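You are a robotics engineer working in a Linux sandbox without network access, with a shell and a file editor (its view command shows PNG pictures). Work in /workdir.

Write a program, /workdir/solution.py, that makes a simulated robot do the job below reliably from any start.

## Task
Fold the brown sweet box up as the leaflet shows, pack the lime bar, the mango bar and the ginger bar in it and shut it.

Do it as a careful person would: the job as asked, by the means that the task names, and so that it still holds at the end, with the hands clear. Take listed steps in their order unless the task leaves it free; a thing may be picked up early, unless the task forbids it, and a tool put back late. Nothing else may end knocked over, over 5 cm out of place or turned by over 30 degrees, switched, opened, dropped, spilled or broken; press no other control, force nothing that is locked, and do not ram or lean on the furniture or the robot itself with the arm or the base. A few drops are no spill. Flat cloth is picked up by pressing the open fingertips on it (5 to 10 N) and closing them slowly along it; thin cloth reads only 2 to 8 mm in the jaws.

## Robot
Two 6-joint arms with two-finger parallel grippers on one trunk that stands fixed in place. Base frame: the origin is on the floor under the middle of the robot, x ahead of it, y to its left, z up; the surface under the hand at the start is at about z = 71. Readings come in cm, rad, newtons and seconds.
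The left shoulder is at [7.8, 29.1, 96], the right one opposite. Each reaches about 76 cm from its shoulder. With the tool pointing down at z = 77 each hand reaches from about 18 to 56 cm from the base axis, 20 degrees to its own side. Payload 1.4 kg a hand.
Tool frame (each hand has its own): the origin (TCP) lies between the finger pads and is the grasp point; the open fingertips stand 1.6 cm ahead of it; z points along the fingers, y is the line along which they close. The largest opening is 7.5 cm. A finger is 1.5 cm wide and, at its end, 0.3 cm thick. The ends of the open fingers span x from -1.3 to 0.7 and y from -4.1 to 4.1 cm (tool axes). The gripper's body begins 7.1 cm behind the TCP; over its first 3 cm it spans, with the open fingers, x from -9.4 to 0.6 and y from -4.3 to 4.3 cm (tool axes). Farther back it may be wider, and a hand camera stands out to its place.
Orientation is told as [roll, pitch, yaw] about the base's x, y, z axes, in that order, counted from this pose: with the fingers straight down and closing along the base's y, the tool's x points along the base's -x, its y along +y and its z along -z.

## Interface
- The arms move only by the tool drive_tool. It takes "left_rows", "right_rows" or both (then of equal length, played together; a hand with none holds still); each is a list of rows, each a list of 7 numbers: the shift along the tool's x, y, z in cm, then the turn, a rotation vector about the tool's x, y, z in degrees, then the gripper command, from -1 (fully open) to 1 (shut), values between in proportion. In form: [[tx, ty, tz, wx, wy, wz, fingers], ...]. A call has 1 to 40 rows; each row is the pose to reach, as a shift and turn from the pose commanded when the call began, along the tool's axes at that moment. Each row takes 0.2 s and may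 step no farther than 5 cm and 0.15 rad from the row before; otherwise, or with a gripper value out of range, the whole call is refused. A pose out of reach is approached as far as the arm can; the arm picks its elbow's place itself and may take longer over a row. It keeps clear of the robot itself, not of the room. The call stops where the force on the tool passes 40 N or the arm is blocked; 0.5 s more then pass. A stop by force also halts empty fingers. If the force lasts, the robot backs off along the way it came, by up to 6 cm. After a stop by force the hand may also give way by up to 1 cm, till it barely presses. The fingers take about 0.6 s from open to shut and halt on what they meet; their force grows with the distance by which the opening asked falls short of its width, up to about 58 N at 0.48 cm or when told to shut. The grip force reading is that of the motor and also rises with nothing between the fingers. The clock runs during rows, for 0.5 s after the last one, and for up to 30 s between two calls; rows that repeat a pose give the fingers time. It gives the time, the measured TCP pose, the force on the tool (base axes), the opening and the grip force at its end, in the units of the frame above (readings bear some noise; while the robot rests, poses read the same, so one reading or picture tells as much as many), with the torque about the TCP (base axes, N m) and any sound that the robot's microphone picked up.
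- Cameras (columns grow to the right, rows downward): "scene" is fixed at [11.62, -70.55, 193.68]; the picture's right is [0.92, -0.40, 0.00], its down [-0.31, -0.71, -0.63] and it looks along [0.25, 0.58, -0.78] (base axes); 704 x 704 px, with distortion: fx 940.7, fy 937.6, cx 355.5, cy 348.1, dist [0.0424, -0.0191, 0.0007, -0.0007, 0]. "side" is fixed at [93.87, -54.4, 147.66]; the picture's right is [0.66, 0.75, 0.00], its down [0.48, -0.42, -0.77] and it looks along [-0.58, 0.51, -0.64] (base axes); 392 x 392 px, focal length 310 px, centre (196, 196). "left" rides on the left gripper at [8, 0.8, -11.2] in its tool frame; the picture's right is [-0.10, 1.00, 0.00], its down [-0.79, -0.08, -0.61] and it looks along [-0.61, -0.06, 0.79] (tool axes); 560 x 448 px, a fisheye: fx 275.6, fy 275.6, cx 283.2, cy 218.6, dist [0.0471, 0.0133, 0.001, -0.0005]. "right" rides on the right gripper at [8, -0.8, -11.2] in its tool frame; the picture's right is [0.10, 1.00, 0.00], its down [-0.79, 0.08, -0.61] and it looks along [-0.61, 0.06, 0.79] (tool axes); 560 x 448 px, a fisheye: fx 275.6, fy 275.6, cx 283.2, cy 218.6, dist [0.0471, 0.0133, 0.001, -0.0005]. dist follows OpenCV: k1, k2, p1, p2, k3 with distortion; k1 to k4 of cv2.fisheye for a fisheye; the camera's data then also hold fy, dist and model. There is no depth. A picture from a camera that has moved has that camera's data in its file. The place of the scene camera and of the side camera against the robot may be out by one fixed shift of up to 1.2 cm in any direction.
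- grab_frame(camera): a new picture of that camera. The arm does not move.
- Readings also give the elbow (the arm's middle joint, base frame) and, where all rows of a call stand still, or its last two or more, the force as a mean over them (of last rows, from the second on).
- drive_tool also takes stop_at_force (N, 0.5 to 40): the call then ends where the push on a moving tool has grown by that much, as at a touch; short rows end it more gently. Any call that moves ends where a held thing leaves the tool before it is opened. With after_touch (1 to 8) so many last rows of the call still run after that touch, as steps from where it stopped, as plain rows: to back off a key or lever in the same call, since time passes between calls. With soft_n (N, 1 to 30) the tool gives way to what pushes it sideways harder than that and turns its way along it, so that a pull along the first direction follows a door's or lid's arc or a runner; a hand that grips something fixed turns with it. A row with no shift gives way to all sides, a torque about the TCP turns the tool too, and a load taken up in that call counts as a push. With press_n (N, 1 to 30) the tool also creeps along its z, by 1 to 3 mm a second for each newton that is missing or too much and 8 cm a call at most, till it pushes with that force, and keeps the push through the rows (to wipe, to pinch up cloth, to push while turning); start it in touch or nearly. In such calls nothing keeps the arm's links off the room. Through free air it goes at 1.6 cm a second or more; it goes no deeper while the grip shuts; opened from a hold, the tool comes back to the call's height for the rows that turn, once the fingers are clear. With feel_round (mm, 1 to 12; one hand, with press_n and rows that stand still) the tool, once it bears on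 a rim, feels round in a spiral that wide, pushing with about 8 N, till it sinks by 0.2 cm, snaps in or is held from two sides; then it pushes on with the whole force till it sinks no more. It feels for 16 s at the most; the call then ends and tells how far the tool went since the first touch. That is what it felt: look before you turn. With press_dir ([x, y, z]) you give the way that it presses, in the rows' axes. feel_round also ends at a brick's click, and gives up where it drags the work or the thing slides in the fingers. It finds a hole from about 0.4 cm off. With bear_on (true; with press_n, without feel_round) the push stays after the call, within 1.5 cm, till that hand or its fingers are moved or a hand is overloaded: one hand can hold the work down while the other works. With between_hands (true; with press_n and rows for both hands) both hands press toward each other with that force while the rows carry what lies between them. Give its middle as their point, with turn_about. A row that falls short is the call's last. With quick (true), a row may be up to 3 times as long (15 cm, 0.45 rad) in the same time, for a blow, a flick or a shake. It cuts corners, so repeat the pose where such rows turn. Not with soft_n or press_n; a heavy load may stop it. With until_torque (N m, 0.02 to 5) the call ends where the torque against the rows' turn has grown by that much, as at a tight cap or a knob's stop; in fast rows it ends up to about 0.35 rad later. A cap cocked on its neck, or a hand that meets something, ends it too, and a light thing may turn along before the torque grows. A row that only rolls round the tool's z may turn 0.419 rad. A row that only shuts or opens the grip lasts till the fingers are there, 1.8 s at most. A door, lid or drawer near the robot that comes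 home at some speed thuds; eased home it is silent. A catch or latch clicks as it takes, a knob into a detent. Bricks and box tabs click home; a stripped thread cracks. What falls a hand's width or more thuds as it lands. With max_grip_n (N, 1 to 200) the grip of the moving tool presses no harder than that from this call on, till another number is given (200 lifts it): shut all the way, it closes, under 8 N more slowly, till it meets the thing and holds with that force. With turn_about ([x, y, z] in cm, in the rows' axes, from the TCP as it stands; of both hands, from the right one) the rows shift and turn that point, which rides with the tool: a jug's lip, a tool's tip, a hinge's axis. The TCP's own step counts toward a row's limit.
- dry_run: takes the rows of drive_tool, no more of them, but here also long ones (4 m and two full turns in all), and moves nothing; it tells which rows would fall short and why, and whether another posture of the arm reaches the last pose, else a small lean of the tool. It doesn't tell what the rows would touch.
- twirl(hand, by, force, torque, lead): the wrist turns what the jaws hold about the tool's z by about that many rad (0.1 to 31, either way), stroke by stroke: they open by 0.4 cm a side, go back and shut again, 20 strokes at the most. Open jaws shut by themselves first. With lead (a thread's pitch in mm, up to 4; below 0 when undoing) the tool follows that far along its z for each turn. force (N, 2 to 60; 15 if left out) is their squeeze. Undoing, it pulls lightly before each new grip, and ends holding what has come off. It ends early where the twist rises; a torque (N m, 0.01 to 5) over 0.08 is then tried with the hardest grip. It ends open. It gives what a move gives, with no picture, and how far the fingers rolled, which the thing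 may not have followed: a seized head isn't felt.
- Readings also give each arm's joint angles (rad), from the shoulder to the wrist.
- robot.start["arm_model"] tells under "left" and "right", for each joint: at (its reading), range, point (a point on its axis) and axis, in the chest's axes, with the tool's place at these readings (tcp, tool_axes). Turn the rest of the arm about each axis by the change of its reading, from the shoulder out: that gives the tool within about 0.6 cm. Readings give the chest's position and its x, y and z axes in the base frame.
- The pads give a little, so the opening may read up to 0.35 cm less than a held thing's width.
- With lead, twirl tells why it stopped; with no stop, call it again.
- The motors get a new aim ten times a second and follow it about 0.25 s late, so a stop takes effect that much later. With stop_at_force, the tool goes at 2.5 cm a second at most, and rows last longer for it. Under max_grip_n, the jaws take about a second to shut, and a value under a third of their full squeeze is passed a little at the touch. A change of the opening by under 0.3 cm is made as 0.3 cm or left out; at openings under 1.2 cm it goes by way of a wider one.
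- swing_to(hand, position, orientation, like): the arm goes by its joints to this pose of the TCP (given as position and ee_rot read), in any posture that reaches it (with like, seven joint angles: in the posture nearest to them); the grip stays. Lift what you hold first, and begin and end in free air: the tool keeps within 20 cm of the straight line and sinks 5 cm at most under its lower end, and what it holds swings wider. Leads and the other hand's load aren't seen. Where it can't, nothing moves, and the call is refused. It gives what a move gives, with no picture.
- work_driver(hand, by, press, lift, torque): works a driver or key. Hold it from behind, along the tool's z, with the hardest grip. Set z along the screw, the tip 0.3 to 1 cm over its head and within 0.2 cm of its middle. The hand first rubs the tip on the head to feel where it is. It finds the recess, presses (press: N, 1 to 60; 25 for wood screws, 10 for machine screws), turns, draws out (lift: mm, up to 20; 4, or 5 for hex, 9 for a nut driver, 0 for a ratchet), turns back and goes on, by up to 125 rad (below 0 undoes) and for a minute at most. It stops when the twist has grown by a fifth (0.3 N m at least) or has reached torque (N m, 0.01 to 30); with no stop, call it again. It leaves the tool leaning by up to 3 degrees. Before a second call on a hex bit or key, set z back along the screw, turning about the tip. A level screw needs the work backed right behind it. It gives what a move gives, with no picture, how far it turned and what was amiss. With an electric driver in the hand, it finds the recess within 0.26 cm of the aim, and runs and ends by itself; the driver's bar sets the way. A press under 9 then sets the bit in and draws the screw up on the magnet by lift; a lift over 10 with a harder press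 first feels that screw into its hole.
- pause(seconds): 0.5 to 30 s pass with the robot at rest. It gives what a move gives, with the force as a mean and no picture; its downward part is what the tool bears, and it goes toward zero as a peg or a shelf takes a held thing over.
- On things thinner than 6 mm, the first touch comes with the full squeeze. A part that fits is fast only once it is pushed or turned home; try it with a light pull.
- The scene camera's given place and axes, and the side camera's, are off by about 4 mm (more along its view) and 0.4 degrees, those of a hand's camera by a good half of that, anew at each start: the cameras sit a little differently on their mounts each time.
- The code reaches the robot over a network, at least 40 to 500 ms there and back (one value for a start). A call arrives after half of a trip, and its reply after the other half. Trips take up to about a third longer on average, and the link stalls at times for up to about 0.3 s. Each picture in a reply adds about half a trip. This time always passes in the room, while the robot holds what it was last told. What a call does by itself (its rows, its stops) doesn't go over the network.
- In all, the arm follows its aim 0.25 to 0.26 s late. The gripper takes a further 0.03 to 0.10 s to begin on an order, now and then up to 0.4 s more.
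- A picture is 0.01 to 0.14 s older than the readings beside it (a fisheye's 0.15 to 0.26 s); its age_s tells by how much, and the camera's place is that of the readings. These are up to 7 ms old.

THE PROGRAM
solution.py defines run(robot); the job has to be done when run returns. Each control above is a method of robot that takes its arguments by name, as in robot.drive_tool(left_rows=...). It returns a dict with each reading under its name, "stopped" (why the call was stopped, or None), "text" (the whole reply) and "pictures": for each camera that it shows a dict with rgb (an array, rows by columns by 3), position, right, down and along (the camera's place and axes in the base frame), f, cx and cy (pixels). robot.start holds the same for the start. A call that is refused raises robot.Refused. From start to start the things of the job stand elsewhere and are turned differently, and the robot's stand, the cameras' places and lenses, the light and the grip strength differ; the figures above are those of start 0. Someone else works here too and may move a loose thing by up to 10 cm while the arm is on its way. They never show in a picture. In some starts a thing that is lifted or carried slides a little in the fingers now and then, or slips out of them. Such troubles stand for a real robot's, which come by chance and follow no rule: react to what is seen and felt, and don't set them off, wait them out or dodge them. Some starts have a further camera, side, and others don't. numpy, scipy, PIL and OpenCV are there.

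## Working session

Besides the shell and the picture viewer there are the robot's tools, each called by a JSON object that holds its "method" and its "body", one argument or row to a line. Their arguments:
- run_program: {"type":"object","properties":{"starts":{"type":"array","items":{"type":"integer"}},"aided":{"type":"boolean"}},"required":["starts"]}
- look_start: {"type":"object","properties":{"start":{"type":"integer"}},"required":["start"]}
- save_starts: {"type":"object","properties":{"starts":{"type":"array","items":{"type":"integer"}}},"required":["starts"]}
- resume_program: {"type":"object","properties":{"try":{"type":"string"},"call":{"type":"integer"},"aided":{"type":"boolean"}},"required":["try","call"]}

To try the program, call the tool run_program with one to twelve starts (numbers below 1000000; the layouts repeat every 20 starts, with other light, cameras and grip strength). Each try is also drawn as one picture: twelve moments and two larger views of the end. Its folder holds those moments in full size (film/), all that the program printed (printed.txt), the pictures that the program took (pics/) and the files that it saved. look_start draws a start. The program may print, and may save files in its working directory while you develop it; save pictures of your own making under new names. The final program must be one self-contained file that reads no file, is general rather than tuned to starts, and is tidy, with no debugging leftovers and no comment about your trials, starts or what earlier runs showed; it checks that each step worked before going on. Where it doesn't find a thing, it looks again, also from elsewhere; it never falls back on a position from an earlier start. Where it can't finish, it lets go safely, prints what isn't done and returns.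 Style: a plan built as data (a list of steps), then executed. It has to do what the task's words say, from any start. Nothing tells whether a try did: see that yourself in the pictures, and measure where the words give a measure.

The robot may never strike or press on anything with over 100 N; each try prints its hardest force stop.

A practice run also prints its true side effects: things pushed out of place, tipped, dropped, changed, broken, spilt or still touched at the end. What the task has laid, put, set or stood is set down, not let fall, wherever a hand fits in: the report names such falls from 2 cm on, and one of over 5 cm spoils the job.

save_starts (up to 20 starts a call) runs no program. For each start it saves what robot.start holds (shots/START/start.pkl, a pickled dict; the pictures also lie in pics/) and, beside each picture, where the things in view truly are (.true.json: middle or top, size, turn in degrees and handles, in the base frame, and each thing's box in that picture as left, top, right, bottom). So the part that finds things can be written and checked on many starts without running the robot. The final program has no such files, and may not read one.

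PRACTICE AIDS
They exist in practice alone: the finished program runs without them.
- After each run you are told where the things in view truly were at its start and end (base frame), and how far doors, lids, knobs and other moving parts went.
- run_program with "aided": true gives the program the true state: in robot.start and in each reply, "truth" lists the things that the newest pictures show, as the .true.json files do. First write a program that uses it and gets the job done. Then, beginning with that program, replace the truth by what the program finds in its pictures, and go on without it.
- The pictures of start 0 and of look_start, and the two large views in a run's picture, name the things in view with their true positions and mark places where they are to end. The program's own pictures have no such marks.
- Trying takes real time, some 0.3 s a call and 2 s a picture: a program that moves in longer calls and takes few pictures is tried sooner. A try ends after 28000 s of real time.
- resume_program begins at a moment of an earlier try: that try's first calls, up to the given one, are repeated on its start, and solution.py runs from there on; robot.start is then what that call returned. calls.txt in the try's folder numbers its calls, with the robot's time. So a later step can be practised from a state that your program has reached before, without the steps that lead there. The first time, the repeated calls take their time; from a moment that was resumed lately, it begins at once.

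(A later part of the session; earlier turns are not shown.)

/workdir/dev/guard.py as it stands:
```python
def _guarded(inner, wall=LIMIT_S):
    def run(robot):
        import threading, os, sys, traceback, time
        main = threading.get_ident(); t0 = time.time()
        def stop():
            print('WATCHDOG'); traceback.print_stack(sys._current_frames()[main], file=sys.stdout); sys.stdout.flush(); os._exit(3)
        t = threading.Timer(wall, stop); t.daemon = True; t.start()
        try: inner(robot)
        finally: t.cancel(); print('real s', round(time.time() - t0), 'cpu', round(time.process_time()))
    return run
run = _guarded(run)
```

```bash
cd /workdir && cat src/j_slide.py src/k_ears.py src/l_front.py src/m_lid.py
```

```text
# ---------------------------------------------------------------- sliding the box

def drag_box(rig, x, y):
    """Presses the shut fingers on the base and drags the box to a place."""
    world, arm = rig.world, rig.arms['left']

    def plan():
        point = world.at(np.clip(44 - world.origin[0], -3, 3), 0, HALF_CARD)
        way = Way(point, leaning(heading(point - arm.points[0]), 0, 0), 0)
        return [[way.moved(8 * EZ), way.moved(EZ), way.moved(-0.3 * EZ), way.moved(force=-10 * EZ)]]

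    for _ in range(5):
        ways, = rig.approach('left', plan)
        shift = np.r_[(x, y) - world.origin[:2], 0]
        if np.linalg.norm(shift) < 1.3:
            return
        rig.move('left', ways[1:2], max_grip_n=10)
        rig.move('left', ways[2:], speed=0.8)
        before, pull = arm.pose()[0], 2.0
        for _ in range(4):
            rig.move('left', [ways[-1].moved(shift, force=pull * unit(shift) - 10 * EZ)], speed=0.7)
            short = (before + shift - arm.pose()[0]) @ unit(shift)
            if short < 0.4:
                break
            pull += min(1.5 * short, 2)
        world.x[:2] += (arm.pose()[0] - before)[:2]
        rig.lift_off('left')
        world.stir(1.2, 3)
    raise Failed('the blank does not come along')


def slide_box(rig, x, y, yaw):
    """Takes the box by its near side and slides it to where both hands reach it."""
    world = rig.world

    def plan():
        options = []
        point, out, normal = world.spot('left side', 1.8)
        for flip in (1, -1):
            grasp = Way(point, frame(-out, flip * normal), 0)
            carry = []
            for s in np.linspace(0, 1, 6):
                Q = turn(EZ, s * (yaw - world.yaw))
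                middle = world.origin + s * np.array([x - world.origin[0], y - world.origin[1], 0])
                carry.append(Way(middle + Q @ (point - world.origin) + 0.25 * EZ, Q @ grasp.R, 0))
            options.append(([grasp, carry[-1]], 0, [grasp.moved(5 * out, 3.5), grasp.moved(gap=3.5), grasp] + carry))
        return [rig.choose('left', options, 'the near side')]

    for _ in range(4):
        ways, = rig.approach('left', plan)
        if np.hypot(x - world.origin[0], y - world.origin[1]) < 1.2 and abs(yaw - world.yaw) < 4:
            return
        rig.move('left', ways[:2], speed=1.5, max_grip_n=18)
        rig.move('left', ways[2:3], rest=7)
        rig.move('left', ways[3:] + [ways[-1].moved(-0.25 * EZ)], speed=1.0, spin=0.06)
        rig.move('left', [ways[-1].moved(-0.25 * EZ, 3.5)], rest=3)
        rig.move('left', [ways[-1].moved(-5 * ways[-1].R[:, 2], 3.5)], speed=1.5)
        world.x[[0, 1, 3]] = x, y, np.radians(yaw)
        world.stir(1, 4)
    raise Failed('the box does not come along')


def place_box(rig, x, y, yaw, slack=2.5, twist=7):
    """Brings the box to a place, unless it is near enough."""
    world = rig.world
    if world.origin[0] > x - 1.5 and np.linalg.norm((x, y) - world.origin[:2]) < slack and abs(yaw - world.yaw) < twist:
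        return
    if world.beyond('left side', 70):
        slide_box(rig, x, y, yaw)
    else:
        drag_box(rig, x, y)


# ---------------------------------------------------------------- pushing with one hand while the other holds

FINGERS = np.array([(x, y, -h) for h in np.arange(0, 8.1, 0.5) for x in (0.6, -0.8 - h) for y in (-0.3 - 0.23 * h, 0.3 + 0.23 * h)])


def hold_down(rig, hand, y, azimuth, tilt, roll, force):
    """Presses the shut fingers on the middle line of the base, tilted toward an azimuth of the box, and leaves them there."""
    world = rig.world

    def plan():
        point, rims, options = world.at(0, y, HALF_CARD), world.rims(), []
        for more_azimuth in (0, -8, 8, -16, 16, -24, 24):
            for more_tilt in (0, -5, -10):
                R = leaning(world.yaw + azimuth + more_azimuth, tilt + more_tilt, roll)
                way = Way(point - min(FINGERS[:4] @ R.T, key=lambda corner: corner[2]), R, 0, at=point)
                ways = [way.moved(7 * EZ), way.moved(EZ), way.moved(-0.3 * EZ), way.moved(force=-force / 2 * EZ),
                        way.moved(force=-force * EZ)]
                if way.clearance(rims) > 0.6:
                    options.append((ways[::4], -0.002 * abs(more_azimuth) - 0.006 * abs(more_tilt), ways))
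        return [rig.choose(hand, options, 'the base')]

    ways, = rig.approach(hand, plan)
    rig.move(hand, ways[:2], max_grip_n=10)
    if not rig.move(hand, ways[2:], speed=0.8):
        raise Failed(f'the {hand} hand cannot hold the box down')
    rig.holds[hand] = ways[-1]
    where(rig, hand, 'hold')  # DEV


def plan_ear(rig, hand, ear, goal):
    """Ways that bring the shut fingers down behind an ear, push it round and let it go."""
    world, start, side = rig.world, rig.world.angle(ear), ear.split()[0] + ' side'
    radius, top = (4.6 if 'front' in ear else 3.9), world.origin[2] + 4.6
    toward = heading(world.spot(ear, 0)[0] - rig.arms[hand].points[0])
    rims = world.rims([ear])

    def pushing(R, angle, force=0.0):
        point, _, normal = world.spot(ear, radius, changed={ear: angle})
        tip = np.r_[point[:2], world.origin[2] + np.interp(angle, (0, 90, goal), (1.8, 3.3, 1.3))]
        fingers = tip + FINGERS @ R.T
        height = top + 6 * sin(max(angle, 0)) * cos(world.angle(side))
        reach = ((fingers[fingers[:, 2] < height] - point) @ normal).max() + HALF_CARD
        flat = unit(normal * (1, 1, 0))
        return Way(tip - reach * flat / (flat @ normal), R, 0, force * flat, point), reach

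    options = []
    for tilt in (0, 12, 22, 32):
        for roll in range(-105, 106, 15):
            R = leaning(toward, tilt, roll)
            ways, reaches = zip(*(pushing(R, angle) for angle in np.linspace(start - 14, goal, 5)))
            if min(way.clearance(rims) for way in ways) > 0.3:
                options.append((ways, -0.03 * reaches[-1] - 0.03 * np.mean(reaches) - 0.002 * tilt, R))
    R = rig.choose(hand, options, 'the ' + ear)
    first = pushing(R, start - 14)[0]
    push = [pushing(R, angle, np.interp(angle, (start, goal), (0.2, 0.6)))[0] for angle in np.arange(goal, start - 10, -10)[::-1]]
    back = [pushing(R, angle)[0] for angle in np.linspace(goal - 10, springs_to(goal) - 22, 6)]
    return [first.moved(6 * EZ), first], push, back + [back[-1].moved(6 * EZ)]


def fold_ear(rig, hand, ear):
    world, side, goals = rig.world, ear.split()[0] + ' side', [148]

    def act(down, push, back):
        rig.move(hand, down, speed=1.5, max_grip_n=10)
        rig.move(hand, push, speed=1.0)
        last = rig.insist(hand, push[-1], unit(push[-1].force), 3)
        print('     force', last.force)  # DEV
        peek(rig, hand, ear)  # DEV
        rig.wait(4)
        rig.move(hand, back, speed=1.2)
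        world.stir()
        world.expect(ear, springs_to(goals[-1]), 20)
        world.expect(side, world.angle(side) - 1, 4)
        goals.append(goals[-1] + 4)

    rig.achieve(hand, lambda: plan_ear(rig, hand, ear, goals[-1]), act, lambda: world.beyond(ear, 79), f'the {ear} does not stay folded')


def let_go(rig, hand):
    rig.lift_off(hand, 9)
    rig.park(hand)


# ---------------------------------------------------------------- the front wall

def brace(rig, hand, push):
    """Lets the hand that holds the box down lean against a push along the box's y."""
    way = rig.holds[hand]
    rig.move(hand, [way.moved(force=way.force - push * rig.world.axes[:, 1])], speed=1.0)


def facing(world, flip, y, z, tilt, gap=0.0, push=0.0, press=0.0, x=0.0):
    """Fingers that lean toward the lid, the nearer one with its tip at (x, y, z) of the box."""
    closing = world.axes @ (0, cos(tilt), sin(tilt))
    R = frame(world.axes @ (0, sin(tilt), -cos(tilt)), flip * closing)
    return Way(world.at(x, y, z) + gap / 2 * closing, R, gap, world.axes @ (0, push, -press))


def swinging(world, flip, tilt, middle, angle, radius, inward=0.0, onward=0.0):
    """Shut fingers at an angle round a crease of the front, pushing toward it and round it."""
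    return facing(world, flip, middle[0] - radius * cos(angle), middle[1] + radius * sin(angle), tilt, 0,
                  inward * cos(angle) + onward * sin(angle), inward * sin(angle) - onward * cos(angle))


def plan_front(rig, strokes, what, tilts=(45, 40, 35)):
    options = [([way for ways in strokes(flip, tilt) for way in ways][::2], -0.004 * abs(tilt - tilts[0]), strokes(flip, tilt))
               for flip in (1, -1) for tilt in tilts]
    return rig.choose('right', options, what)


def watched(rig, ways, **options):  # DEV
    for way in ways:  # DEV
        rig.move('right', [way], **options); where(rig, 'right'); peek(rig, 'right', 'front wall', 'wall top', 'inner wall')  # DEV


def crease_inner_wall(rig):
    """Pushes the raised inner wall right over, while the front wall, not yet creased, stays down."""
    world = rig.world

    def strokes(flip, tilt):
        def round_crease(*step):
            return swinging(world, flip, tilt, (-12.55, 0.4), *step)

        start = world.angle('inner wall')
        arc = [(30, 3.2, 0, 0.5), (55, 3.0, 0, 1.5), (80, 2.9, 0.3, 2), (105, 2.9, 0.3, 2), (130, 2.9, 0.3, 2), (150, 2.9, 0.3, 2)]
        push = [round_crease(*step) for step in arc if step[0] > start - 8]
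        _, y, _ = world.local(world.spot('inner wall', 5.0)[0])
        low = 1.0 if start < 45 else 2.5
        down = [facing(world, flip, min(y, -13) - 1.5, z, tilt) for z in (8, low)]
        under = [facing(world, flip, -15.6, low, tilt)] * int(start < 45)
        return down, under + push, [round_crease(angle, 3) for angle in (125, 95, 65)] + [facing(world, flip, -17, 9, tilt)]

    def act(down, push, back):
        brace(rig, 'left', 2)
        rig.move('right', down, speed=1.5, max_grip_n=10)
        watched(rig, push, speed=0.8)
        rig.wait(4)
        rig.move('right', back, speed=1.2)
        world.stir(0.5)
        world.expect('inner wall', 85, 15)

    rig.achieve('right', lambda: plan_front(rig, strokes, 'the inner wall'), act, lambda: world.beyond('inner wall', 72),
                'the inner wall does not stay folded', 2)


def crease_front_wall(rig):
    """Takes the upright inner wall by its faces and lifts it till the front wall's crease gives."""
    world = rig.world

    def strokes(flip, tilt):
        def holding(angle, gap, up=0.0):
            lean = tilt - 0.15 * angle
            y, z = -7.15 - 5.4 * cos(angle) - 2.2 * sin(lean), 5.4 * sin(angle) + 2.2 * cos(lean)
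            return facing(world, flip, y - gap / 2 * cos(lean), z - gap / 2 * sin(lean), lean, gap, up * sin(angle), -up * cos(angle), -2.5)

        start = world.angle('front wall')
        around = holding(start, 4.0)
        over = around.moved(-6 * around.R[:, 2])
        return [over, around], [holding(angle, 0, np.interp(angle, (start, 20), (0, 3))) for angle in np.linspace(start, 36, 6)]

    def act(down, lift):
        brace(rig, 'left', 0)
        rig.move('right', down, speed=1.5, max_grip_n=20)
        rig.move('right', lift[:1], rest=6)
        watched(rig, lift, speed=0.6)
        rig.insist('right', lift[-1], unit(lift[-1].force), 8)
        where(rig, 'right'); peek(rig, 'right', 'front wall', 'wall top', 'inner wall')  # DEV
        rig.wait(4)
        rig.move('right', lift[3:4], speed=0.8)
        rig.move('right', [Way(*rig.arms['right'].pose(), 4.5)], rest=3)
        rig.lift_off('right', 6.5)
        world.stir(0.5)
        world.expect('front wall', 18, 10)
        world.expect('inner wall', 65, 12)

    rig.achieve('right', lambda: plan_front(rig, strokes, 'the inner wall', (0, 5, 10)), act, lambda: world.beyond('front wall', 11),
                'the front wall does not come up', 2)


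def raise_front(rig):
    """Pushes the shut fingers under the corner of the creased front wall and swings it upright."""
    world = rig.world

    def strokes(flip, tilt):
        start = world.angle('front wall')
        arc = [(8, 5.6, 0.5, 0), (15, 5.0, 1.5, 1), (30, 4.8, 1.5, 2), (50, 4.4, 0.5, 2.5), (70, 4.0, 0, 2.5), (86, 3.8, 0, 2.5)]
        push = [swinging(world, flip, tilt, (-7.45, 0), *step) for step in arc if step[0] > start - 22]
        low = world.local(push[0].tip)[2]
        outer = min(world.local(world.spot('inner wall', out)[0])[1] for out in (0, 5))
        down = [facing(world, flip, outer - 1.5, z, tilt) for z in (8, low)]
        return down, push, [facing(world, flip, y, z, tilt) for y, z in ((-9.5, 3), (-13, 3), (-15, 10))]

    def act(down, push, back):
        brace(rig, 'left', 2.5)
        rig.move('right', down, speed=1.5, max_grip_n=10)
        watched(rig, push, speed=0.8)
        rig.wait(4)
        rig.move('right', back, speed=1.2)
        world.stir(0.5)
        world.expect('front wall', 46, 12)
        world.expect('inner wall', world.angle('inner wall'), 8)

    rig.achieve('right', lambda: plan_front(rig, strokes, 'the front wall'), act, lambda: world.beyond('front wall', 35),
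                'the front wall does not stay up', 2)


def roll_front(rig):
    """One finger stands the front wall up while the other rolls the inner wall over the ears; then they pinch them."""
    world = rig.world

    def strokes(flip, tilt):
        def behind(angle, radius, lean, gap, push, press):
            y, z = -7.15 - radius * cos(angle) - 0.15 * sin(angle), radius * sin(angle) - 0.15 * cos(angle)
            return facing(world, flip, y, z, lean, gap, push, press)

        point, _, normal = world.spot('inner wall', 3.1)
        _, y, z = world.local(point - 1.5 * normal)
        first = facing(world, flip, y - 3.9 * cos(tilt), z - 3.9 * sin(tilt), tilt, 3.9)
        up = [behind(angle, 4.2, tilt, 3.9, 1.8, 0) for angle in np.linspace(world.angle('front wall') + 12, 83, 3)]
        roll = [(83, 3.4, tilt, 3.9, 1.5, 2.5), (82, 2.7, tilt, 4.0, 1, 5), (82, 2.0, 38, 3.9, 0.5, 7), (85, 1.9, 28, 3.2, 0.5, 7),
                (88, 1.8, 17, 2.3, 1, 6), (90, 1.7, 8, 1.6, 1, 4), (90, 1.6, 0, 1.1, 1, 2)]
        return [first.moved(4 * EZ), first], up, [behind(*step) for step in roll]

    down, up, roll = rig.approach('right', lambda: plan_front(rig, strokes, 'the inner wall'))
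    rig.move('right', down, speed=1.5, max_grip_n=30)
    more = rig.guide('right', up, 4, speed=0.8)
    more = rig.guide('right', roll, 10, more, speed=0.8, spin=0.06)
    rig.last = roll[-1]


# ---------------------------------------------------------------- the lid

LID_LENGTH = 13.3


def lift_lid(rig):
    """Takes the near wing by its faces and swings the lid up by it till the back wall's crease gives."""
    world = rig.world

    def holding(flip, lean, angle, gap=0.0, lift=0.0):
        point, out, normal = world.spot('left lid wing', 1.4, 1.0, {'back wall': angle})
        _, along, up = world.spot('lid', 0, changed={'back wall': angle})
        return Way(point, frame(-out * cos(lean) - along * sin(lean), flip * normal), gap, lift * up)

    def plan():
        start, options = world.angle('back wall'), []
        for flip in (1, -1):
            for lean in (28, 20, 12):
                around = holding(flip, lean, start, 3.5)
                lift = [holding(flip, lean, angle, 0, np.interp(angle, (start, start + 20), (0, 2.3))) for angle in np.linspace(start, 44, 9)]
                if around.clearance(world.rims(['left lid wing'])) > 0.2:
                    options.append((lift[::4], 0.003 * lean, ([around.moved(-6 * around.R[:, 2]), around], lift)))
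        return rig.choose('left', options, 'the lid')

    def act(down, lift):
        rig.move('left', down, speed=1.5, max_grip_n=18)
        rig.move('left', lift[:1], rest=6)
        rig.move('left', lift[1:], speed=0.8, spin=0.06)
        rig.wait(4)
        rig.move('left', [way.moved(force=(0, 0, 0)) for way in lift[-2:4:-1]], speed=1.0, spin=0.06)
        rig.move('left', [Way(*rig.arms['left'].pose(), 3.5)], rest=3)
        rig.lift_off('left', 6)
        world.stir(0.5)
        world.expect('back wall', 19, 8)
        world.expect('lid', 0, 6)

    rig.achieve('left', plan, act, lambda: world.beyond('back wall', 13), 'the lid does not come up', 3)


def behind_lid(world, R, back, lid, radius, push=0.0):
    """Shut fingers on the outer face of the lid as it stands at these angles of the back wall and its own."""
    point, out, normal = world.spot('lid', radius, changed={'back wall': back, 'lid': lid})
    fingers = FINGERS @ R.T
    reach = (fingers[fingers @ out < LID_LENGTH - radius] @ normal).max() + HALF_CARD
    return Way(point - reach * normal, R, 0, push * normal, point)


def plan_lid(rig, arc, what):
    """Ways that bring the left fingers behind the lid, and push it along an arc of (back wall, lid, radius, push)."""
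    world, options = rig.world, []
    back, lid = world.angle('back wall'), world.angle('lid')
    for tilt in (48, 42, 36):
        for azimuth in (-90, -75, -60):
            for roll in (-135, -110, -90):
                R = leaning(world.yaw + azimuth, tilt, roll)
                near = behind_lid(world, R, back, lid, 12).moved(1.2 * world.axes[:, 1])
                edge = world.local(world.spot('lid', LID_LENGTH)[0])[1]
                far = near.moved(max(0, edge + 2 - world.local(near.tip)[1]) * world.axes[:, 1] + EZ)
                push = [behind_lid(world, R, *step) for step in arc if step[0] + step[1] > back + lid + 5]
                if (np.vstack([FINGERS, HAND_POINTS[2:]]) @ R.T + near.tip)[:, 2].min() > world.origin[2] + 0.8:
                    options.append(([far, near] + push[::2], 0.003 * tilt - 0.001 * azimuth - 0.0005 * abs(roll + 90), ([far, near], push)))
    return rig.choose('left', options, what)


def raise_back(rig):
    """Pushes the lid from behind till the back wall stands and the lid's own crease has given."""
    world = rig.world
    arc = [(25, 0, 11.5, 0.5), (37, 0, 10.5, 1), (50, 2, 9, 1.5), (65, 4, 8, 2.5), (78, 6, 7.5, 3), (90, 10, 7.5, 3.5), (90, 25, 7.5, 3.5)]

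    def act(down, push):
        rig.move('left', down, speed=1.5, max_grip_n=10)
        for way in push: rig.move('left', [way], speed=1.2); where(rig, 'left'); peek(rig, 'right', 'back wall', 'lid')  # DEV
        rig.wait(4)
        rig.move('left', [way.moved(force=(0, 0, 0)) for way in push[::-1]] + down[::-1], speed=1.5)
        world.stir(0.5)
        world.expect('back wall', 48, 8)
        world.expect('lid', 10, 8)

    rig.achieve('left', lambda: plan_lid(rig, arc, 'the lid'), act, lambda: world.beyond('back wall', 40), 'the back wall does not stay up', 2)
```

```bash
cd /workdir && cat src/n_bars.py dev/x2.py dev/mk.py; ls dev
```

```text
# ---------------------------------------------------------------- the bars

BAR = np.array([9.6, 3.6, 1.7])
BAR_WEIGHT = 0.6
# A wrapper's colour, as the logarithms of red over green and of green over blue.
WRAPPERS = {'lime': (-0.46, 0.96), 'mango': (0.59, 1.32), 'ginger': (1.1, 0.36)}
CORNERS = np.array([(x, y, z) for x in (-0.5, 0.5) for y in (-0.5, 0.5) for z in (-0.5, 0.5)])


class Bar:
    """A bar that lies on its face or on its side."""

    def __init__(self, middle, yaw, size):
        self.middle, self.yaw, self.size = np.asarray(middle, float), yaw, size

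    def corners(self):
        return self.middle + (CORNERS * self.size) @ turn(EZ, self.yaw).T


def wrapper_patches(rgb, name):
    """The outlines of the patches that have a wrapper's colour, the largest first."""
    red, green, blue = cv2.split(cv2.GaussianBlur(rgb.astype(np.float32), (0, 0), 0.8) + 5)
    colour, wanted = np.dstack([np.log(red / green), np.log(green / blue)]), np.array(WRAPPERS[name])
    depth = np.maximum(colour @ wanted / (wanted @ wanted), 1)
    mask = np.linalg.norm((colour - depth[..., None] * wanted) * (1.3, 1), axis=2) < 0.45
    mask = cv2.morphologyEx(cv2.dilate(mask.astype(np.uint8), np.ones((2, 2))), cv2.MORPH_OPEN, np.ones((3, 3)))
    patches = cv2.findContours(mask, cv2.RETR_EXTERNAL, cv2.CHAIN_APPROX_NONE)[0]
    return [p[:, 0] - 0.5 for p in sorted(patches, key=cv2.contourArea, reverse=True)[:6] if cv2.contourArea(p) > 40]


def fit_bar(outline, eye, size, table, in_sight):
    """The bar whose shadow, cast from the camera on the outline's plane, matches it. Gives the misfit too."""
    (x, y), (a, b), yaw = cv2.minAreaRect(outline[:, :2].astype(np.float32))
    around = np.array([(cos(angle), sin(angle)) for angle in (yaw + np.add.outer([0, 90, 180, 270], [-12, 0, 12])).ravel()])
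    distance = np.linalg.norm(outline.mean(0) - eye)
    reach, weight = (outline[:, :2] @ around.T).max(0) + 0.003 * distance, np.ones(len(around))

    def spans(v):
        rays = Bar(v[:3], 10 * v[3], size).corners() - eye
        return (eye + rays * (outline[0, 2] - eye[2]) / rays[:, 2:])[:, :2] @ around.T

    def misfit(v):
        over = spans(v).max(0) - reach
        return np.r_[over * np.where(over > 0, weight, 1), 0.03 * distance * (v[2] - size[2] / 2 - table - 0.6)]

    v = np.array([x, y, table + 0.6 + size[2] / 2, (yaw + 90 * (a < b)) / 10])
    for _ in range(3):
        weight = np.where(in_sight(Bar(v[:3], 10 * v[3], size).corners()), 1, 0.02)[spans(v).argmax(0)]
        v = least_squares(misfit, v).x
    return np.sqrt((misfit(v) ** 2).sum() / weight.sum()) + (weight.mean() < 0.5), Bar(v[:3], 10 * v[3], size)


def see_bar(rig, name):
    """Where the right hand's newest picture shows a bar, or None."""
    world, arm = rig.world, rig.arms['right']
    view, (R, eye) = rig.view, arm.camera(arm.errors)
    table, (panel_R, panel_t) = world.origin[2] - HALF_CARD, world.panels()

    def in_sight(points):
        hidden = BLANK.depth(R.T @ panel_R, (panel_t - eye) @ R, (points - eye) @ R, 0)[0] > 0.5
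        return (view.read(view.open, view.project((points - eye) @ R)) > 0.9) & ~hidden

    rays = [view.rays(patch) @ R.T for patch in wrapper_patches(view.picture['rgb'], name)]
    patches = [eye + ray * (table + 2 - eye[2]) / ray[:, 2:] for ray in rays if ray[:, 2].max() < -0.2]
    fits = []
    for patch in patches[:3]:
        near = [other for other in patches if np.linalg.norm(other - patch.mean(0), axis=1).max() < 10]
        for outline in [patch] + [np.vstack(near)] * (len(near) > 1):
            for size, doubt in ((BAR, 0), (BAR[[0, 2, 1]], 0.05)):
                misfit, bar = fit_bar(outline, eye, size, table, in_sight)
                if -0.7 < bar.middle[2] - size[2] / 2 - table < 2.7:
                    fits.append((misfit + doubt, bar))
    misfit, bar = min(fits, key=lambda fit: fit[0], default=(1, None))
    rig.misfit = misfit  # DEV
    return bar if misfit < 0.3 else None


def find_bar(rig, name):
    """Looks for a bar from where the hand is, and then from one place after another."""
    world, arm = rig.world, rig.arms['right']
    for place in (None, (46, -16), world.at(0, -8, 0)[:2], (53, -22), (38, -12), (42, -28)):
        if place is not None:
            tip = np.r_[place, world.origin[2] + 12]
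            views = [Way(tip, leaning(azimuth, tilt, 0), OPEN) for tilt in (12, 22) for azimuth in (70, 45)]
            rig.travel('right', rig.choose('right', [([way], -0.02 * k, way) for k, way in enumerate(views)], 'a view of the bars'), 8)
        rig.look('right')
        bar = see_bar(rig, name)
        if bar is not None:
            return bar
    raise Failed(f'the {name} bar is not to be seen')


def is_packed(world, bar):
    """Whether a bar lies on the base, clear of where the wings and the lid's flap come down."""
    x, y, z = world.local(bar.corners()).T
    return np.abs(x).max() < 6.75 and y.min() > -4.9 and y.max() < 7 and z.min() < 0.95


def round_bar(world, bar, tilt, aslant, gap):
    """Fingers on both sides of a bar, leaning along it toward the lid and aslant away from the robot."""
    azimuth = world.yaw + 90 + wrap(2 * (bar.yaw - world.yaw - 90)) / 2
    R = turn(turn(EZ, azimuth)[:, 0], -aslant) @ leaning(azimuth, tilt, 0)
    return Way(bar.middle + (bar.size[2] / 2 - 0.95 + 1.3 * sin(aslant)) * EZ, R, gap)


def pick_bar(rig, name, bar):
    """Takes a bar up gently. Gives it as it lay, or None if the fingers do not hold it."""
    world, arm = rig.world, rig.arms['right']
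    for _ in range(4):
        room = 0.8 if np.abs(world.local(bar.middle)[:2]).max() < 7 else 2.0
        options = []
        for tilt in (24, 30, 15):
            for aslant in (0, 5, 10, 15, 20):
                grasp = round_bar(world, bar, tilt, aslant, bar.size[1] + room)
                if grasp.clearance(world.rims()) > 0.1:
                    options.append(([grasp, grasp.moved(7 * EZ)], -0.015 * aslant - 0.002 * abs(tilt - 24), grasp))
        grasp = rig.choose('right', options, f'the {name} bar')
        rig.travel('right', grasp.moved(6 * EZ), over=8)
        before, bar = bar, find_bar(rig, name)
        if np.linalg.norm(bar.middle - before.middle) < 0.8 and abs(wrap(2 * (bar.yaw - before.yaw))) < 8 and bar.size[1] == before.size[1] \
                and np.linalg.norm(rig.here('right').tip - grasp.tip) < 6.5:
            break
    grasp = grasp.moved(bar.middle - before.middle)
    print('    bar', name, bar.middle, round(bar.yaw), bar.size, round(rig.misfit, 2), truth_of(rig).get(name + ' bar'))  # DEV
    rig.move('right', [grasp.moved(2 * EZ), grasp], speed=1.5, rest=2, max_grip_n=5)
    rig.move('right', [grasp.moved(gap=0)], rest=9)
    where(rig, 'right', 'grip'); print(arm.grip)  # DEV
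    held = abs(arm.opening - bar.size[1]) < 0.6
    high = grasp.moved((world.origin[2] + 5.7 + bar.size[2] / 2 - bar.middle[2]) * EZ, 0, BAR_WEIGHT * EZ)
    if held and rig.move('right', [high], speed=1.5, hitches=0) and abs(arm.opening - bar.size[1]) < 0.6:
        return bar
    rig.move('right', [Way(*arm.pose(), bar.size[1] + room)], rest=3)
    rig.move('right', [high.moved(gap=bar.size[1] + room, force=(0, 0, 0))], speed=1.5)
    return None


def lay_bar(rig, bar, x):
    """Carries the held bar low over the front wall and sets it down at its place in the box."""
    world, arm = rig.world, rig.arms['right']

    def plan():
        options = []
        for tilt in (24, 30, 36):
            laid = round_bar(world, Bar(world.at(x, 0.9, HALF_CARD + bar.size[2] / 2), world.yaw + 90, bar.size), tilt, 0, 0)
            options.append(([laid, laid.moved(5.6 * EZ)], -0.002 * tilt, laid))
        return rig.choose('right', options, 'the inside of the box')

    arm.carried = CORNERS * (11, 4.2, 2.6) @ turn(EY, 24).T
    laid, held = plan(), True
    for _ in range(3):
        held = rig.move('right', [laid.moved(5.6 * EZ, force=BAR_WEIGHT * EZ)], speed=2.0, hitches=0)
        rig.look('right')
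        before, laid = laid, plan()
        if not held or np.linalg.norm(laid.tip - before.tip) < 1.5:
            break
    arm.carried = None
    if held and abs(arm.opening - bar.size[1]) < 0.6:
        rig.move('right', [laid.moved(height * EZ, force=BAR_WEIGHT * EZ) for height in (5.6, 2.2)], speed=1.5, hitches=0)
        rig.move('right', [laid.moved(-0.1 * EZ, force=-0.5 * EZ)], speed=0.7, rest=2, hitches=0)
        where(rig, 'right', 'laid')  # DEV
    here = Way(*arm.pose(), bar.size[1] + 0.5)
    rig.move('right', [here], rest=4)
    rig.move('right', [here.moved((laid.tip[2] + height - here.tip[2]) * EZ) for height in (2, 7)], speed=1.2)
    world.stir(0.15, 0.7)


def pack_bar(rig, name, x):
    for _ in range(5):
        bar = find_bar(rig, name)
        print('    seen', name, rig.world.local(bar.middle), round(wrap(bar.yaw - rig.world.yaw)), round(rig.misfit, 2), truth_of(rig).get(name + ' bar'))  # DEV
        if is_packed(rig.world, bar):
            return
        bar = pick_bar(rig, name, bar)
        if bar is not None:
            lay_bar(rig, bar, x)
    raise Failed(f'the {name} bar is not in the box')
def find(rig):
    rig.world.update('left',rig.world.view('left',rig.robot.start['pictures']['left'])); rig.survey('left')
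def park(rig,h): rig.park(h)
def survey(rig,h): rig.survey(h)
def home(rig):
    w=rig.world; P=('wall top','inner wall','front wall')
    def pinch(x,side,gap,z=1.8):
        way=facing(w,np.sign(rig.last.R[1,1]),-7.2,z,0,1.1,0,0,x).moved(gap=gap); way.R=turn(w.axes[:,1],-side)@way.R; return way
    rig.move('right',[pinch(0,0,1.8)],rest=3,max_grip_n=6)
    rig.guide('right',[pinch(-2,20,1.8),pinch(-3.5,40,1.8)],4,speed=0.8,spin=0.06)
    rig.move('right',[Way(*rig.arms['right'].pose(),0)],rest=7); where(rig,'right')
    rig.lift_off('left',6)
    for p,a,s in (('front wall',90.5,1),('wall top',58,2),('inner wall',121,2),('left side',88,1),('right side',88,1),('left front ear',90,1),('right front ear',90,1)): w.expect(p,a,s)
    w.stir(0.6,2,0.5)
    def top(): return Way(w.at(5.5,-6.55,5.2),leaning(w.yaw-90,25,-45),0)
    rig.travel('left',top().moved(3*EZ+2*w.axes[:,1])); rig.look('left')
    rig.guide('left',[top().moved(1.5*EZ),top().moved(0.5*EZ)],2,speed=0.8); rig.look('left'); way=top()
    rig.last=way
def home2(rig):
    w=rig.world; way=rig.last.moved(-0.3*w.axes[:,1]); P=('wall top','inner wall','front wall'); a=rig.arms['right']
    here=Way(*a.pose(),0)
    def jaws(g,**k): rig.move('right',[here.moved((g-0.9)/2*w.axes[:,1],gap=g)],rest=4,**k); print('jaws',g,a.opening,a.grip,end=''); peek(rig,'left',*P)
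    rig.move('left',[way.moved(-0.1*EZ,force=-3*EZ)],speed=0.8,rest=3)
    jaws(1.5); jaws(2.2)
    for f in (3,7,11,15,19,23):
        rig.move('left',[way.moved(-0.2*EZ,force=-f*EZ)],speed=0.8,rest=3); print(f,a.opening,a.grip,end=''); where(rig,'left'); peek(rig,'left',*P)
    jaws(1.8,max_grip_n=30); jaws(1.4); jaws(1.05); jaws(0.5); jaws(4)
    rig.lift_off('left',5); peek(rig,'left',*P)
def leave(rig):
    w=rig.world
    rig.park('left'); rig.lift_off('right',7); rig.park('right')
    for p,a in (('front wall',89.5),('wall top',78),('inner wall',101),('left side',88.7),('right side',88.7),('left front ear',89.6),('right front ear',89.6)): w.lock(p,a)
    w.stir(0.6,2,1); rig.survey('left')
P=(40.5,17.5,-10); Q=(42,11.5,-12)
STEPS=[('find',find),
 ('side',fold_flap,'left side',79,141,(46,17.5,0,8,90)),
 ('slide',slide_box,*P),
 ('far',fold_flap,'right side',79,141,P),
 ('iw',fold_flap,'inner wall',27,62,P),
 ('parkl',park,'left'),
 ('surv',survey,'right'),
 ('holdr',hold_down,'right',-2.5,75,36,90,14),
 ('lbe',fold_ear,'left','left back ear'),
 ('rbe',fold_ear,'left','right back ear'),
 ('gor',let_go,'right'),
 ('holdl',hold_down,'left',2.5,-90,33,180,20),
 ('lfe',fold_ear,'right','left front ear'),
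 ('rfe',fold_ear,'right','right front ear'),
 ('up',crease_inner_wall),
 ('lift',crease_front_wall),
 ('raise',raise_front),
 ('parkr',park,'right'),
 ('offl',lambda rig: rig.lift_off('left',9)),
 ('drag',place_box,40,10.5,-10),
 ('holdl2',hold_down,'left',4.2,-90,38,180,14),
 ('roll',roll_front),
 ('home',home),
 ('home2',home2),
 ('end',leave),
 ('tuck',fold_flap,'lid flap',102,184,Q),
 ('rwing',fold_flap,'right lid wing',95,175,Q),
 ('lwing',fold_flap,'left lid wing',95,175,Q),
 ('fin',park,'left'),
 ('holdr2',hold_down,'right',1,75,36,90,14),
 ('liftlid',lift_lid),
 ('back',raise_back),
 ('gor2',let_go,'right'),
 ('last',park,'left'),
 ('lime',pack_bar,'lime',4.25),
 ('mango',pack_bar,'mango',0),
 ('ginger',pack_bar,'ginger',-4.25),
]
def main(rig):
    names=[s[0] for s in STEPS]
    for name,f,*a in STEPS[names.index(FROM) if FROM else 0:]:
        snap(rig,name)
        if name==UNTIL: return
        f(rig,*a)
    snap(rig,'packed')
#!/usr/bin/env python3
"""mk.py exp.py [RUNprefix:stepname ...] ; env LIMIT UNTIL"""
import sys,glob,pickle,base64,zlib,os,py_compile
os.chdir('/workdir')
s=''.join(open(f).read() for f in sorted(glob.glob('src/*.py')))
states=[]
for a in sys.argv[2:]:
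    run,step=a.split(':')
    for f in glob.glob(f'runs/{run}/dev.pkl') or sorted(glob.glob(f'runs/{run}*/dev.pkl')):
        for n,(name,blob,key) in pickle.load(open(f,'rb'))['snaps'].items():
            if name==step: states.append((n,name,key,base64.b64encode(zlib.compress(blob)).decode())); print(f.split('/')[1],n,name)
s+='UNTIL=%r\n'%os.environ.get('UNTIL')
s+=f'STATES={states!r}\n'+open('dev/harness.py').read()+open(sys.argv[1]).read()+'\n'+open('dev/guard.py').read().replace('LIMIT_S',os.environ.get('LIMIT','600'))
open('solution.py','w').write(s); py_compile.compile('solution.py',doraise=True)
bench.py
bench2.py
bench3.py
d_fit_old.py
e1.py
e10.py
e11.py
e12.py
e2.py
e3.py
e4.py
e5.py
e6.py
e7.py
e8.py
e9.py
e_world_old.py
ev.py
guard.py
harness.py
kin.py
lg.py
lib.py
mk.py
mk.sh
mock.py
model.py
o.sh
p.sh
pics.py
sheet.py
st.py
t1.py
t10.py
t11.py
t12.py
t13.py
t14.py
t15.py
t16.py
t17.py
t18.py
t19.py
t2.py
t20.py
t21.py
t22.py
t23.py
t24.py
t25.py
t26.py
t27.py
t3.py
t4.py
t5.py
t6.py
t7.py
t8.py
t9.py
util.py
vis0.py
x1.py
x2.py
x3.py
x4.py
x5.py
x6.py
x7.py
xcal.py
xlib.py
```

```bash
cd /workdir && cat dev/harness.py dev/guard.py dev/mock.py dev/o.sh dev/p.sh; LIMIT=1200 dev/mk.py dev/x2.py 065:last
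```

```text
# ================= dev harness
import pickle, base64, time, zlib
np.set_printoptions(precision=2, suppress=True, linewidth=170)
class Proxy:
    def __init__(s, robot, n0):
        s.tried = -99; s.r, s.n, s.log, s.start, s.Refused, s.truth = robot, n0, [], robot.start, robot.Refused, robot.start.get('truth')
    def __getattr__(s, name):
        f = getattr(s.r, name)
        def call(**k):
            r = f(**k); s.n += 1; s.t = r.get('time_s')
            if r.get('truth'): s.truth = r['truth']
            s.log.append((s.n, name, k, {a: b for a, b in r.items() if a not in ('pictures', 'text')}))
            odd = [f'{a}={str(r[a])[:90]}' for a in r if not a.startswith(('left_', 'right_', 'chest')) and a not in ('stopped', 'text', 'time_s', 'truth', 'pictures', 'taken') and 'allow' not in a and 'stop' not in a]
            if r.get('stopped') or odd: print(f'   #{s.n}', (r.get('stopped') or '').replace('; the commanded pose is now the measured one', '').replace('stopped in ', 'STOP '), *odd)
            return r
        return call
def short(n): return ''.join(w[0] for w in n.split()) if ' ' in n else n
def truth_of(rig): return {t['name'].replace('brown sweet box', '').strip(): t for t in rig.robot.truth or []}
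LOOKS = []
_update = World.update
def _upd(self, hand, picture):
    rig = RIG[0]; rob = rig.robot
    LOOKS.append((rob.n, hand, pickle.dumps(self), rob.truth))
    _fit = World.fit; got = []
    def fit(s, h, v): got.append(_fit(s, h, v)); return got[-1]
    World.fit = fit
    try: ok = _update(self, hand, picture)
    finally: World.fit = _fit
    f, moved = got[-1]; T = truth_of(rig); b = T.get(''); out = []
    for n in BLANK.names[1:]:
        a, t = self.angle(n), T.get(n, {}).get('now')
        if abs(a) > 2 or (t and abs(t) > 2):
            if VERBOSE or self.doubt(n) > 4 or (t is not None and abs(t - a) > 3.5) or abs(a - LAST.get(n, 0)) > 3:
                out.append(f"{short(n)} {a:.0f}" + (f"~{self.doubt(n):.0f}" if self.doubt(n) > 2 else '') + (f"/{t:.0f}" if t is not None else ''))
        LAST[n] = a
    e = '' if not b else f" err({self.x[0]-b['centre'][0]:.1f} {self.x[1]-b['centre'][1]:.1f} {self.x[2]-b['centre'][2]:.1f} {self.yaw-b['yaw']:.0f} t{b.get('tilt')})"
    print(f"  #{rob.n} {hand[0]} {'' if ok else 'NOT SEEN '}{'WIDE ' if moved else ''}{f.share:.2f}/{f.seen:.0f} box {self.x[0]:.1f} {self.x[1]:.1f} {self.yaw:.0f}{e}", *out)
    return ok
World.update = _upd
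RIG, LAST, VERBOSE, SNAPS = [None], {}, False, {}
def snap(rig, name):
    r = rig.take(rig.robot.pause(seconds=0.5)); rob = rig.robot; rig.robot = None; rig.view = None
    SNAPS[rob.n] = (name, pickle.dumps(rig.__dict__), [r['time_s'], *r['left_position'], *r['right_position']]); rig.robot = rob
    print(f'== {name} @{rob.n} t={r["time_s"]}')
    finish()
FROM = None
def begin(robot):
    global FROM
    r = robot.start
    if r.get('time_s', 0) > 0.1:
        key = np.array([r['time_s'], *r['left_position'], *r['right_position']])
        n, FROM, k, blob = min(STATES, key=lambda s: np.abs(key - s[2]).sum()); print('resumed', FROM, n, 'mismatch', np.abs(key - k).max().round(2))
        rig = Rig.__new__(Rig); rig.__dict__.update(Loader(io.BytesIO(zlib.decompress(base64.b64decode(blob)))).load()); rig.robot = Proxy(robot, n)
        rig.__dict__.setdefault('holds', {}); rig.__dict__.setdefault('clicks', 0); rig.world.__dict__.setdefault('locked', np.zeros(14, bool))
        for a in rig.arms.values(): a.__dict__.setdefault('adrift', False); a.__dict__.setdefault('carried', None)
    else: rig = Rig(Proxy(robot, 0))
    RIG[0] = rig; return rig
import io, sys, types
class Loader(pickle.Unpickler):
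    def find_class(s, m, n): return globals()[n] if n in ('Arm', 'World', 'Way', 'Rig') else super().find_class(m, n)
_m = types.ModuleType('boxdev'); sys.modules['boxdev'] = _m
for _c in (Arm, World, Way, Rig): _c.__module__ = 'boxdev'; setattr(_m, _c.__name__, _c)
def finish():
    pickle.dump(dict(log=RIG[0].robot.log, looks=LOOKS, snaps=SNAPS, moves=MOVES), open('dev.pkl', 'wb'))
MOVES = []
_move = Rig.move
def _mv(self, hand, ways, *a, **k):
    arm = self.arms[hand]; q0, c0 = arm.q.copy(), arm.command.copy(); r = _move(self, hand, ways, *a, **k)
    MOVES.append(dict(n=self.robot.n, hand=hand, q0=q0, c0=c0, q=arm.q.copy(), c=arm.command.copy(), aim=arm.aim.copy(), load=arm.load.copy(), g=arm.weight(arm.q), ok=r)); return r
Rig.move = _mv
def where(rig, hand, tag=''):
    tip, R = rig.arms[hand].pose(); w = rig.world; a = rig.arms[hand]
    print(f'    {tag} {hand[0]} tip', w.local(tip), 'z', R[:, 2] @ w.axes, 'dq', np.degrees(a.q - a.aim).round(1), 'gap', a.opening)
def run(robot):
    import contextlib, traceback
    with open('out.txt', 'w', buffering=1) as f, contextlib.redirect_stdout(f):
        rig = begin(robot)
        try: main(rig)
        except Exception: traceback.print_exc(limit=-3, file=f)
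        finally: finish()
def peek(rig, hand, *panels):
    T = truth_of(rig)
    if any(p not in T for p in panels) and rig.robot.truth and getattr(rig.robot, 'tried', -99) < rig.robot.n - 12: rig.picture(hand); rig.robot.tried = rig.robot.n; T = truth_of(rig)
    print(f'    #{rig.robot.n} true', {short(n): t['now'] for n, t in T.items() if abs(t.get('now', 0)) > 1.5 and (not panels or n in panels or abs(t['now'] - rig.world.angle(n)) > 4)})
def tell(rig,hand,panel,tag=''):
    T=truth_of(rig); a=rig.arms[hand]; tip,R=a.pose(); w=rig.world; i=BLANK.index[panel]
    out=w.axes@BLANK.out[i]; o=w.at(*BLANK.pivot[i]); c=R[:,1]*np.sign(R[:,1]@out)
    inner,outer=tip-c*a.opening/2-o,tip+c*a.opening/2-o
    r=[l for l in rig.robot.log if hand+'_gripper_force' in l[3]][-1][3]
    print(f"   #{rig.robot.n} {np.round(tag,2) if not isinstance(tag,str) else tag} tilt {np.degrees(np.arcsin(c[2])):.1f} in {inner@out:.2f} gap {a.opening:.2f} G {r[hand+'_gripper_force']} a {T.get(panel,{}).get('now')}")
def _guarded(inner, wall=LIMIT_S):
    def run(robot):
        import threading, os, sys, traceback, time
        main = threading.get_ident(); t0 = time.time()
        def stop():
            print('WATCHDOG'); traceback.print_stack(sys._current_frames()[main], file=sys.stdout); sys.stdout.flush(); os._exit(3)
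        t = threading.Timer(wall, stop); t.daemon = True; t.start()
        try: inner(robot)
        finally: t.cancel(); print('real s', round(time.time() - t0), 'cpu', round(time.process_time()))
    return run
run = _guarded(run)
# kinematic dry test of planning code (no pictures): returns a rig with the box at a pose
exec(open('/workdir/dev/lib.py').read())
class FakeRobot:
    def __init__(s,st): s.start=load_start(st)
def where(*a): pass
peek=tell=where
def put(rig,h,way):
    arm=rig.arms[h]; true,aim,load,_=arm.plan(way,arm.seed(way.tip)); arm.q=arm.aim=aim; arm.load=load; arm.command=aim+load/STIFFNESS; arm.gap=arm.opening=way.gap
    full=0.01*arm.jacobian(true).T@way.wrench(); z=way.R[:,2]; w=rig.world
    return f"{h[0]} at {w.local(way.tip).round(1)} tilt {np.degrees(np.arccos(-z[2])):.0f} az {heading(z)-w.yaw:.0f} x {heading(way.R[:,0])-w.yaw:.0f} q {np.degrees(true).round()} cap {np.linalg.norm(load)/(np.linalg.norm(full)+1e-9):.2f}"
def fake(st=1,x=48,y=18,yaw=-6,**ang):
    rig=Rig(FakeRobot(st)); rig.world.x[:4]=x,y,73.15,np.radians(yaw)
    for k,v in ang.items(): rig.world.expect(k.replace('_',' '),v,1)
    for h in HANDS:
        arm=rig.arms[h]; az=25*np.sign(arm.points[0,1]); put(rig,h,Way(np.r_[arm.points[0,:2]+24*np.array([cos(az),sin(az)]),96],leaning(az,0,0),7))
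    rig.approach=lambda h,plan,done=lambda:False: None if done() else plan(); rig.look=lambda h: True
    def move(h,ways,*a,**k): rig.said=put(rig,h,ways[-1]); return True
    rig.move=move; rig.wait=lambda s:0
    return rig
def why(rig,hand,ways,coming=None):
    arm=rig.arms[hand]; other=rig.arms[OTHER[hand]].room(coming); q=arm.seed(ways[0].tip); worst={}
    for k,way in enumerate(ways):
        q,aim,load,miss=arm.plan(way,q); c=aim+load/STIFFNESS; room=np.minimum(np.minimum(aim,c)-arm.range[:,0],arm.range[:,1]-np.maximum(aim,c)); b=arm.balls(q,c)
        ap=np.linalg.norm(b[:,None,:3]-other[:,:3],axis=2)-b[:,None,3]-other[:,3]
        for n,v in ((f'J{room.argmin()+1}',room.min()),('miss',0.2-miss),('J4stop',WRIST_STOP-q[3]),('elbow',(min(aim[2],c[2])-0.35)/2),('beam',(b[:10,0]-b[:10,3]).min()/40-0.35),('apart',(ap.min()-1)/25)):
            if v<worst.get(n,(0.12,))[0]: worst[n]=(v,k)
    return ' '.join(f'{n}={v:.2f}@{k}' for n,(v,k) in worst.items()) or 'ok'
def verbose(n=8):
    def choose(self,hand,options,what,coming=None):
        print('   ',what,' | '.join(why(self,hand,o[0],coming) for o in options[:n])); return CH(self,hand,options,what,coming)
    Rig.choose=choose if n else CH
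CH=Rig.choose
def snapped(run,step,st=1):
    d=load_run(run); n,(name,blob,key)=[(n,s) for n,s in d['snaps'].items() if s[0]==step][0]
    r=fake(st); D=unp(blob); D.pop('robot'); r.__dict__.update(D); r.world.__dict__.setdefault('locked',np.zeros(14,bool)); return r
#!/bin/bash
# compact view of a run's prints
sed -E 's/ z \[[^]]*\]//; s/ dq \[[^]]*\]//' /workdir/runs/$1*/out.txt | awk '/ tip /{printf "%s",$0; next}{print}' | tr -s ' ' | tr -d "'" | grep -v '^ *[~^]*$' | cut -c1-${2:-170}
#!/bin/bash
# very compact view: p.sh RUN [cols]
/workdir/dev/o.sh $1 ${3:-100} | sed -E 's/ err\([^)]*\)//; s/tilt/t/; s/ gap / g/; s/ in / i/; s/ G / G/; s/ a / a/; s/: the held thing left the tool/ left/; s/ \((left|right) hand\)//; s/^ //' | awk -v n=${2:-3} '/^==/{if(k%n)printf "\n"; print; k=0; next}{printf "%s%s",$0,(++k%n?" | ":"\n")}'; echo
065_start1 1132 last
```

{"method": "resume_program", "body": {
  "try": "065_start1",
  "call": 1132,
  "aided": true
}}

```text
start 1: the program ran to its end; ended at 2172 s after 64 calls; force stops 0; side effects: none; picture: runs/066_start1/film.png
truly, at the start (base frame, cm): brown sweet box middle [48.5, 18.4, 73.1], turned -6.0 degrees; lime bar middle [40.9, -11.4, 74.7], turned -91.0 degrees; brown sweet box inside top [48.5, 18.5, 73.3], turned -6.0 degrees; mango bar middle [48.9, -11.4, 74.7], turned -91.0 degrees; ginger bar middle [56.9, -11.5, 74.7], turned -91.0 degrees; brown sweet box left side middle [38.0, 19.6, 73.1], turned to -0.0 degrees (shut 90.0, open 0.0); brown sweet box left front ear middle [36.9, 9.9, 73.1], turned to -0.0 degrees (shut 90.0, open 0.0); brown sweet box left back ear middle [39.1, 29.0, 73.1], turned to 0.0 degrees (shut 90.0, open 0.0); sweets board middle [48.9, -11.4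, 73.4], turned -91.0 degrees; brown sweet box front wall middle [47.4, 8.9, 73.1], turned to -0.0 degrees (shut 90.0, open 0.0); brown sweet box wall top middle [47.1, 6.2, 73.1], turned to -0.0 degrees (shut 90.0, open 0.0); brown sweet box back wall middle [49.5, 27.8, 73.1], turned to -0.0 degrees (shut 90.0, open 0.0); brown sweet box inner wall middle [46.8, 3.6, 73.1], turned to 0.0 degrees (shut 90.0, open 0.0); brown sweet box left lid wing middle [41.2, 38.2, 73.1], turned to 0.0 degrees (shut 90.0, open 0.0); brown sweet box right side middle [58.9, 17.2, 73.1], turned to -0.0 degrees (shut 90.0, open 0.0); brown sweet box lid middle [50.6, 36.8, 73.1], turned to 0.0 degrees (shut 90.0, open 0.0)
truly, at the end (base frame, cm): brown sweet box middle [43.0, 11.6, 73.1], turned -11.0 degrees; lime bar middle [47.1, 11.4, 74.1], turned -100.0 degrees; brown sweet box inside top [43.0, 11.8, 73.3], turned -11.0 degrees; mango bar middle [43.3, 12.3, 74.1], turned -99.0 degrees; ginger bar middle [38.7, 13.1, 74.1], turned -102.0 degrees; brown sweet box left side middle [34.9, 13.2, 75.5], turned to 88.6 degrees (shut 90.0, open 0.0); brown sweet box wall top middle [41.6, 4.9, 77.9], turned to 77.7 degrees (shut 90.0, open 0.0); brown sweet box inner wall middle [41.7, 5.3, 75.7], turned to 101.3 degrees (shut 90.0, open 0.0); brown sweet box left back ear middle [38.9, 19.6, 75.6], turned to 85.1 degrees (shut 90.0, open 0.0); brown sweet box front wall middle [41.6, 4.6, 75.5], turned to 89.5 degrees (shut 90.0, open 0.0); brown sweet box back wall middle [44.7, 20.3, 74.8], turned to 45.0 degrees (shut 90.0, open 0.0); brown sweet box left lid wing middle [38.2, 25.8, 83.2], turned to 98.6 degrees (shut 90.0, open 0.0); brown sweet box right back ear middle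 [49.8, 17.5, 75.6], turned to 85.0 degrees (shut 90.0, open 0.0); brown sweet box right side middle [51.0, 10.0, 75.5], turned to 88.5 degrees (shut 90.0, open 0.0); brown sweet box lid middle [45.7, 25.6, 82.0], turned to 10.8 degrees (shut 90.0, open 0.0); brown sweet box right lid wing middle [52.6, 23.0, 83.2], turned to 103.3 degrees (shut 90.0, open 0.0)
truly, parts that move: brown sweet box left side turns from 90 (shut) to 0 (open) degrees: -0 at the start, -0 to 89.2 on the way, 88.6 at the end; brown sweet box left front ear turns from 90 (shut) to 0 (open) degrees: -0 at the start, -0 to 89.7 on the way, 89.7 at the end; brown sweet box left back ear turns from 90 (shut) to 0 (open) degrees: 0 at the start, 0 to 90.1 on the way, 85.1 at the end; brown sweet box front wall turns from 90 (shut) to 0 (open) degrees: -0 at the start, -0 to 89.5 on the way, 89.5 at the end; brown sweet box wall top turns from 90 (shut) to 0 (open) degrees: -0 at the start, -0 to 77.7 on the way, 77.7 at the end; brown sweet box back wall turns from 90 (shut) to 0 (open) degrees: -0 at the start, -0 to 90.5 on the way, 45 at the end; brown sweet box inner wall turns from 90 (shut) to 0 (open) degrees: 0 at the start, 0 to 101.3 on the way, 101.3 at the end; brown sweet box left lid wing turns from 90 (shut) to 0 (open) degrees: 0 at the start, 0 to 100 on the way, 98.6 at the end
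real s 126 cpu 9
```

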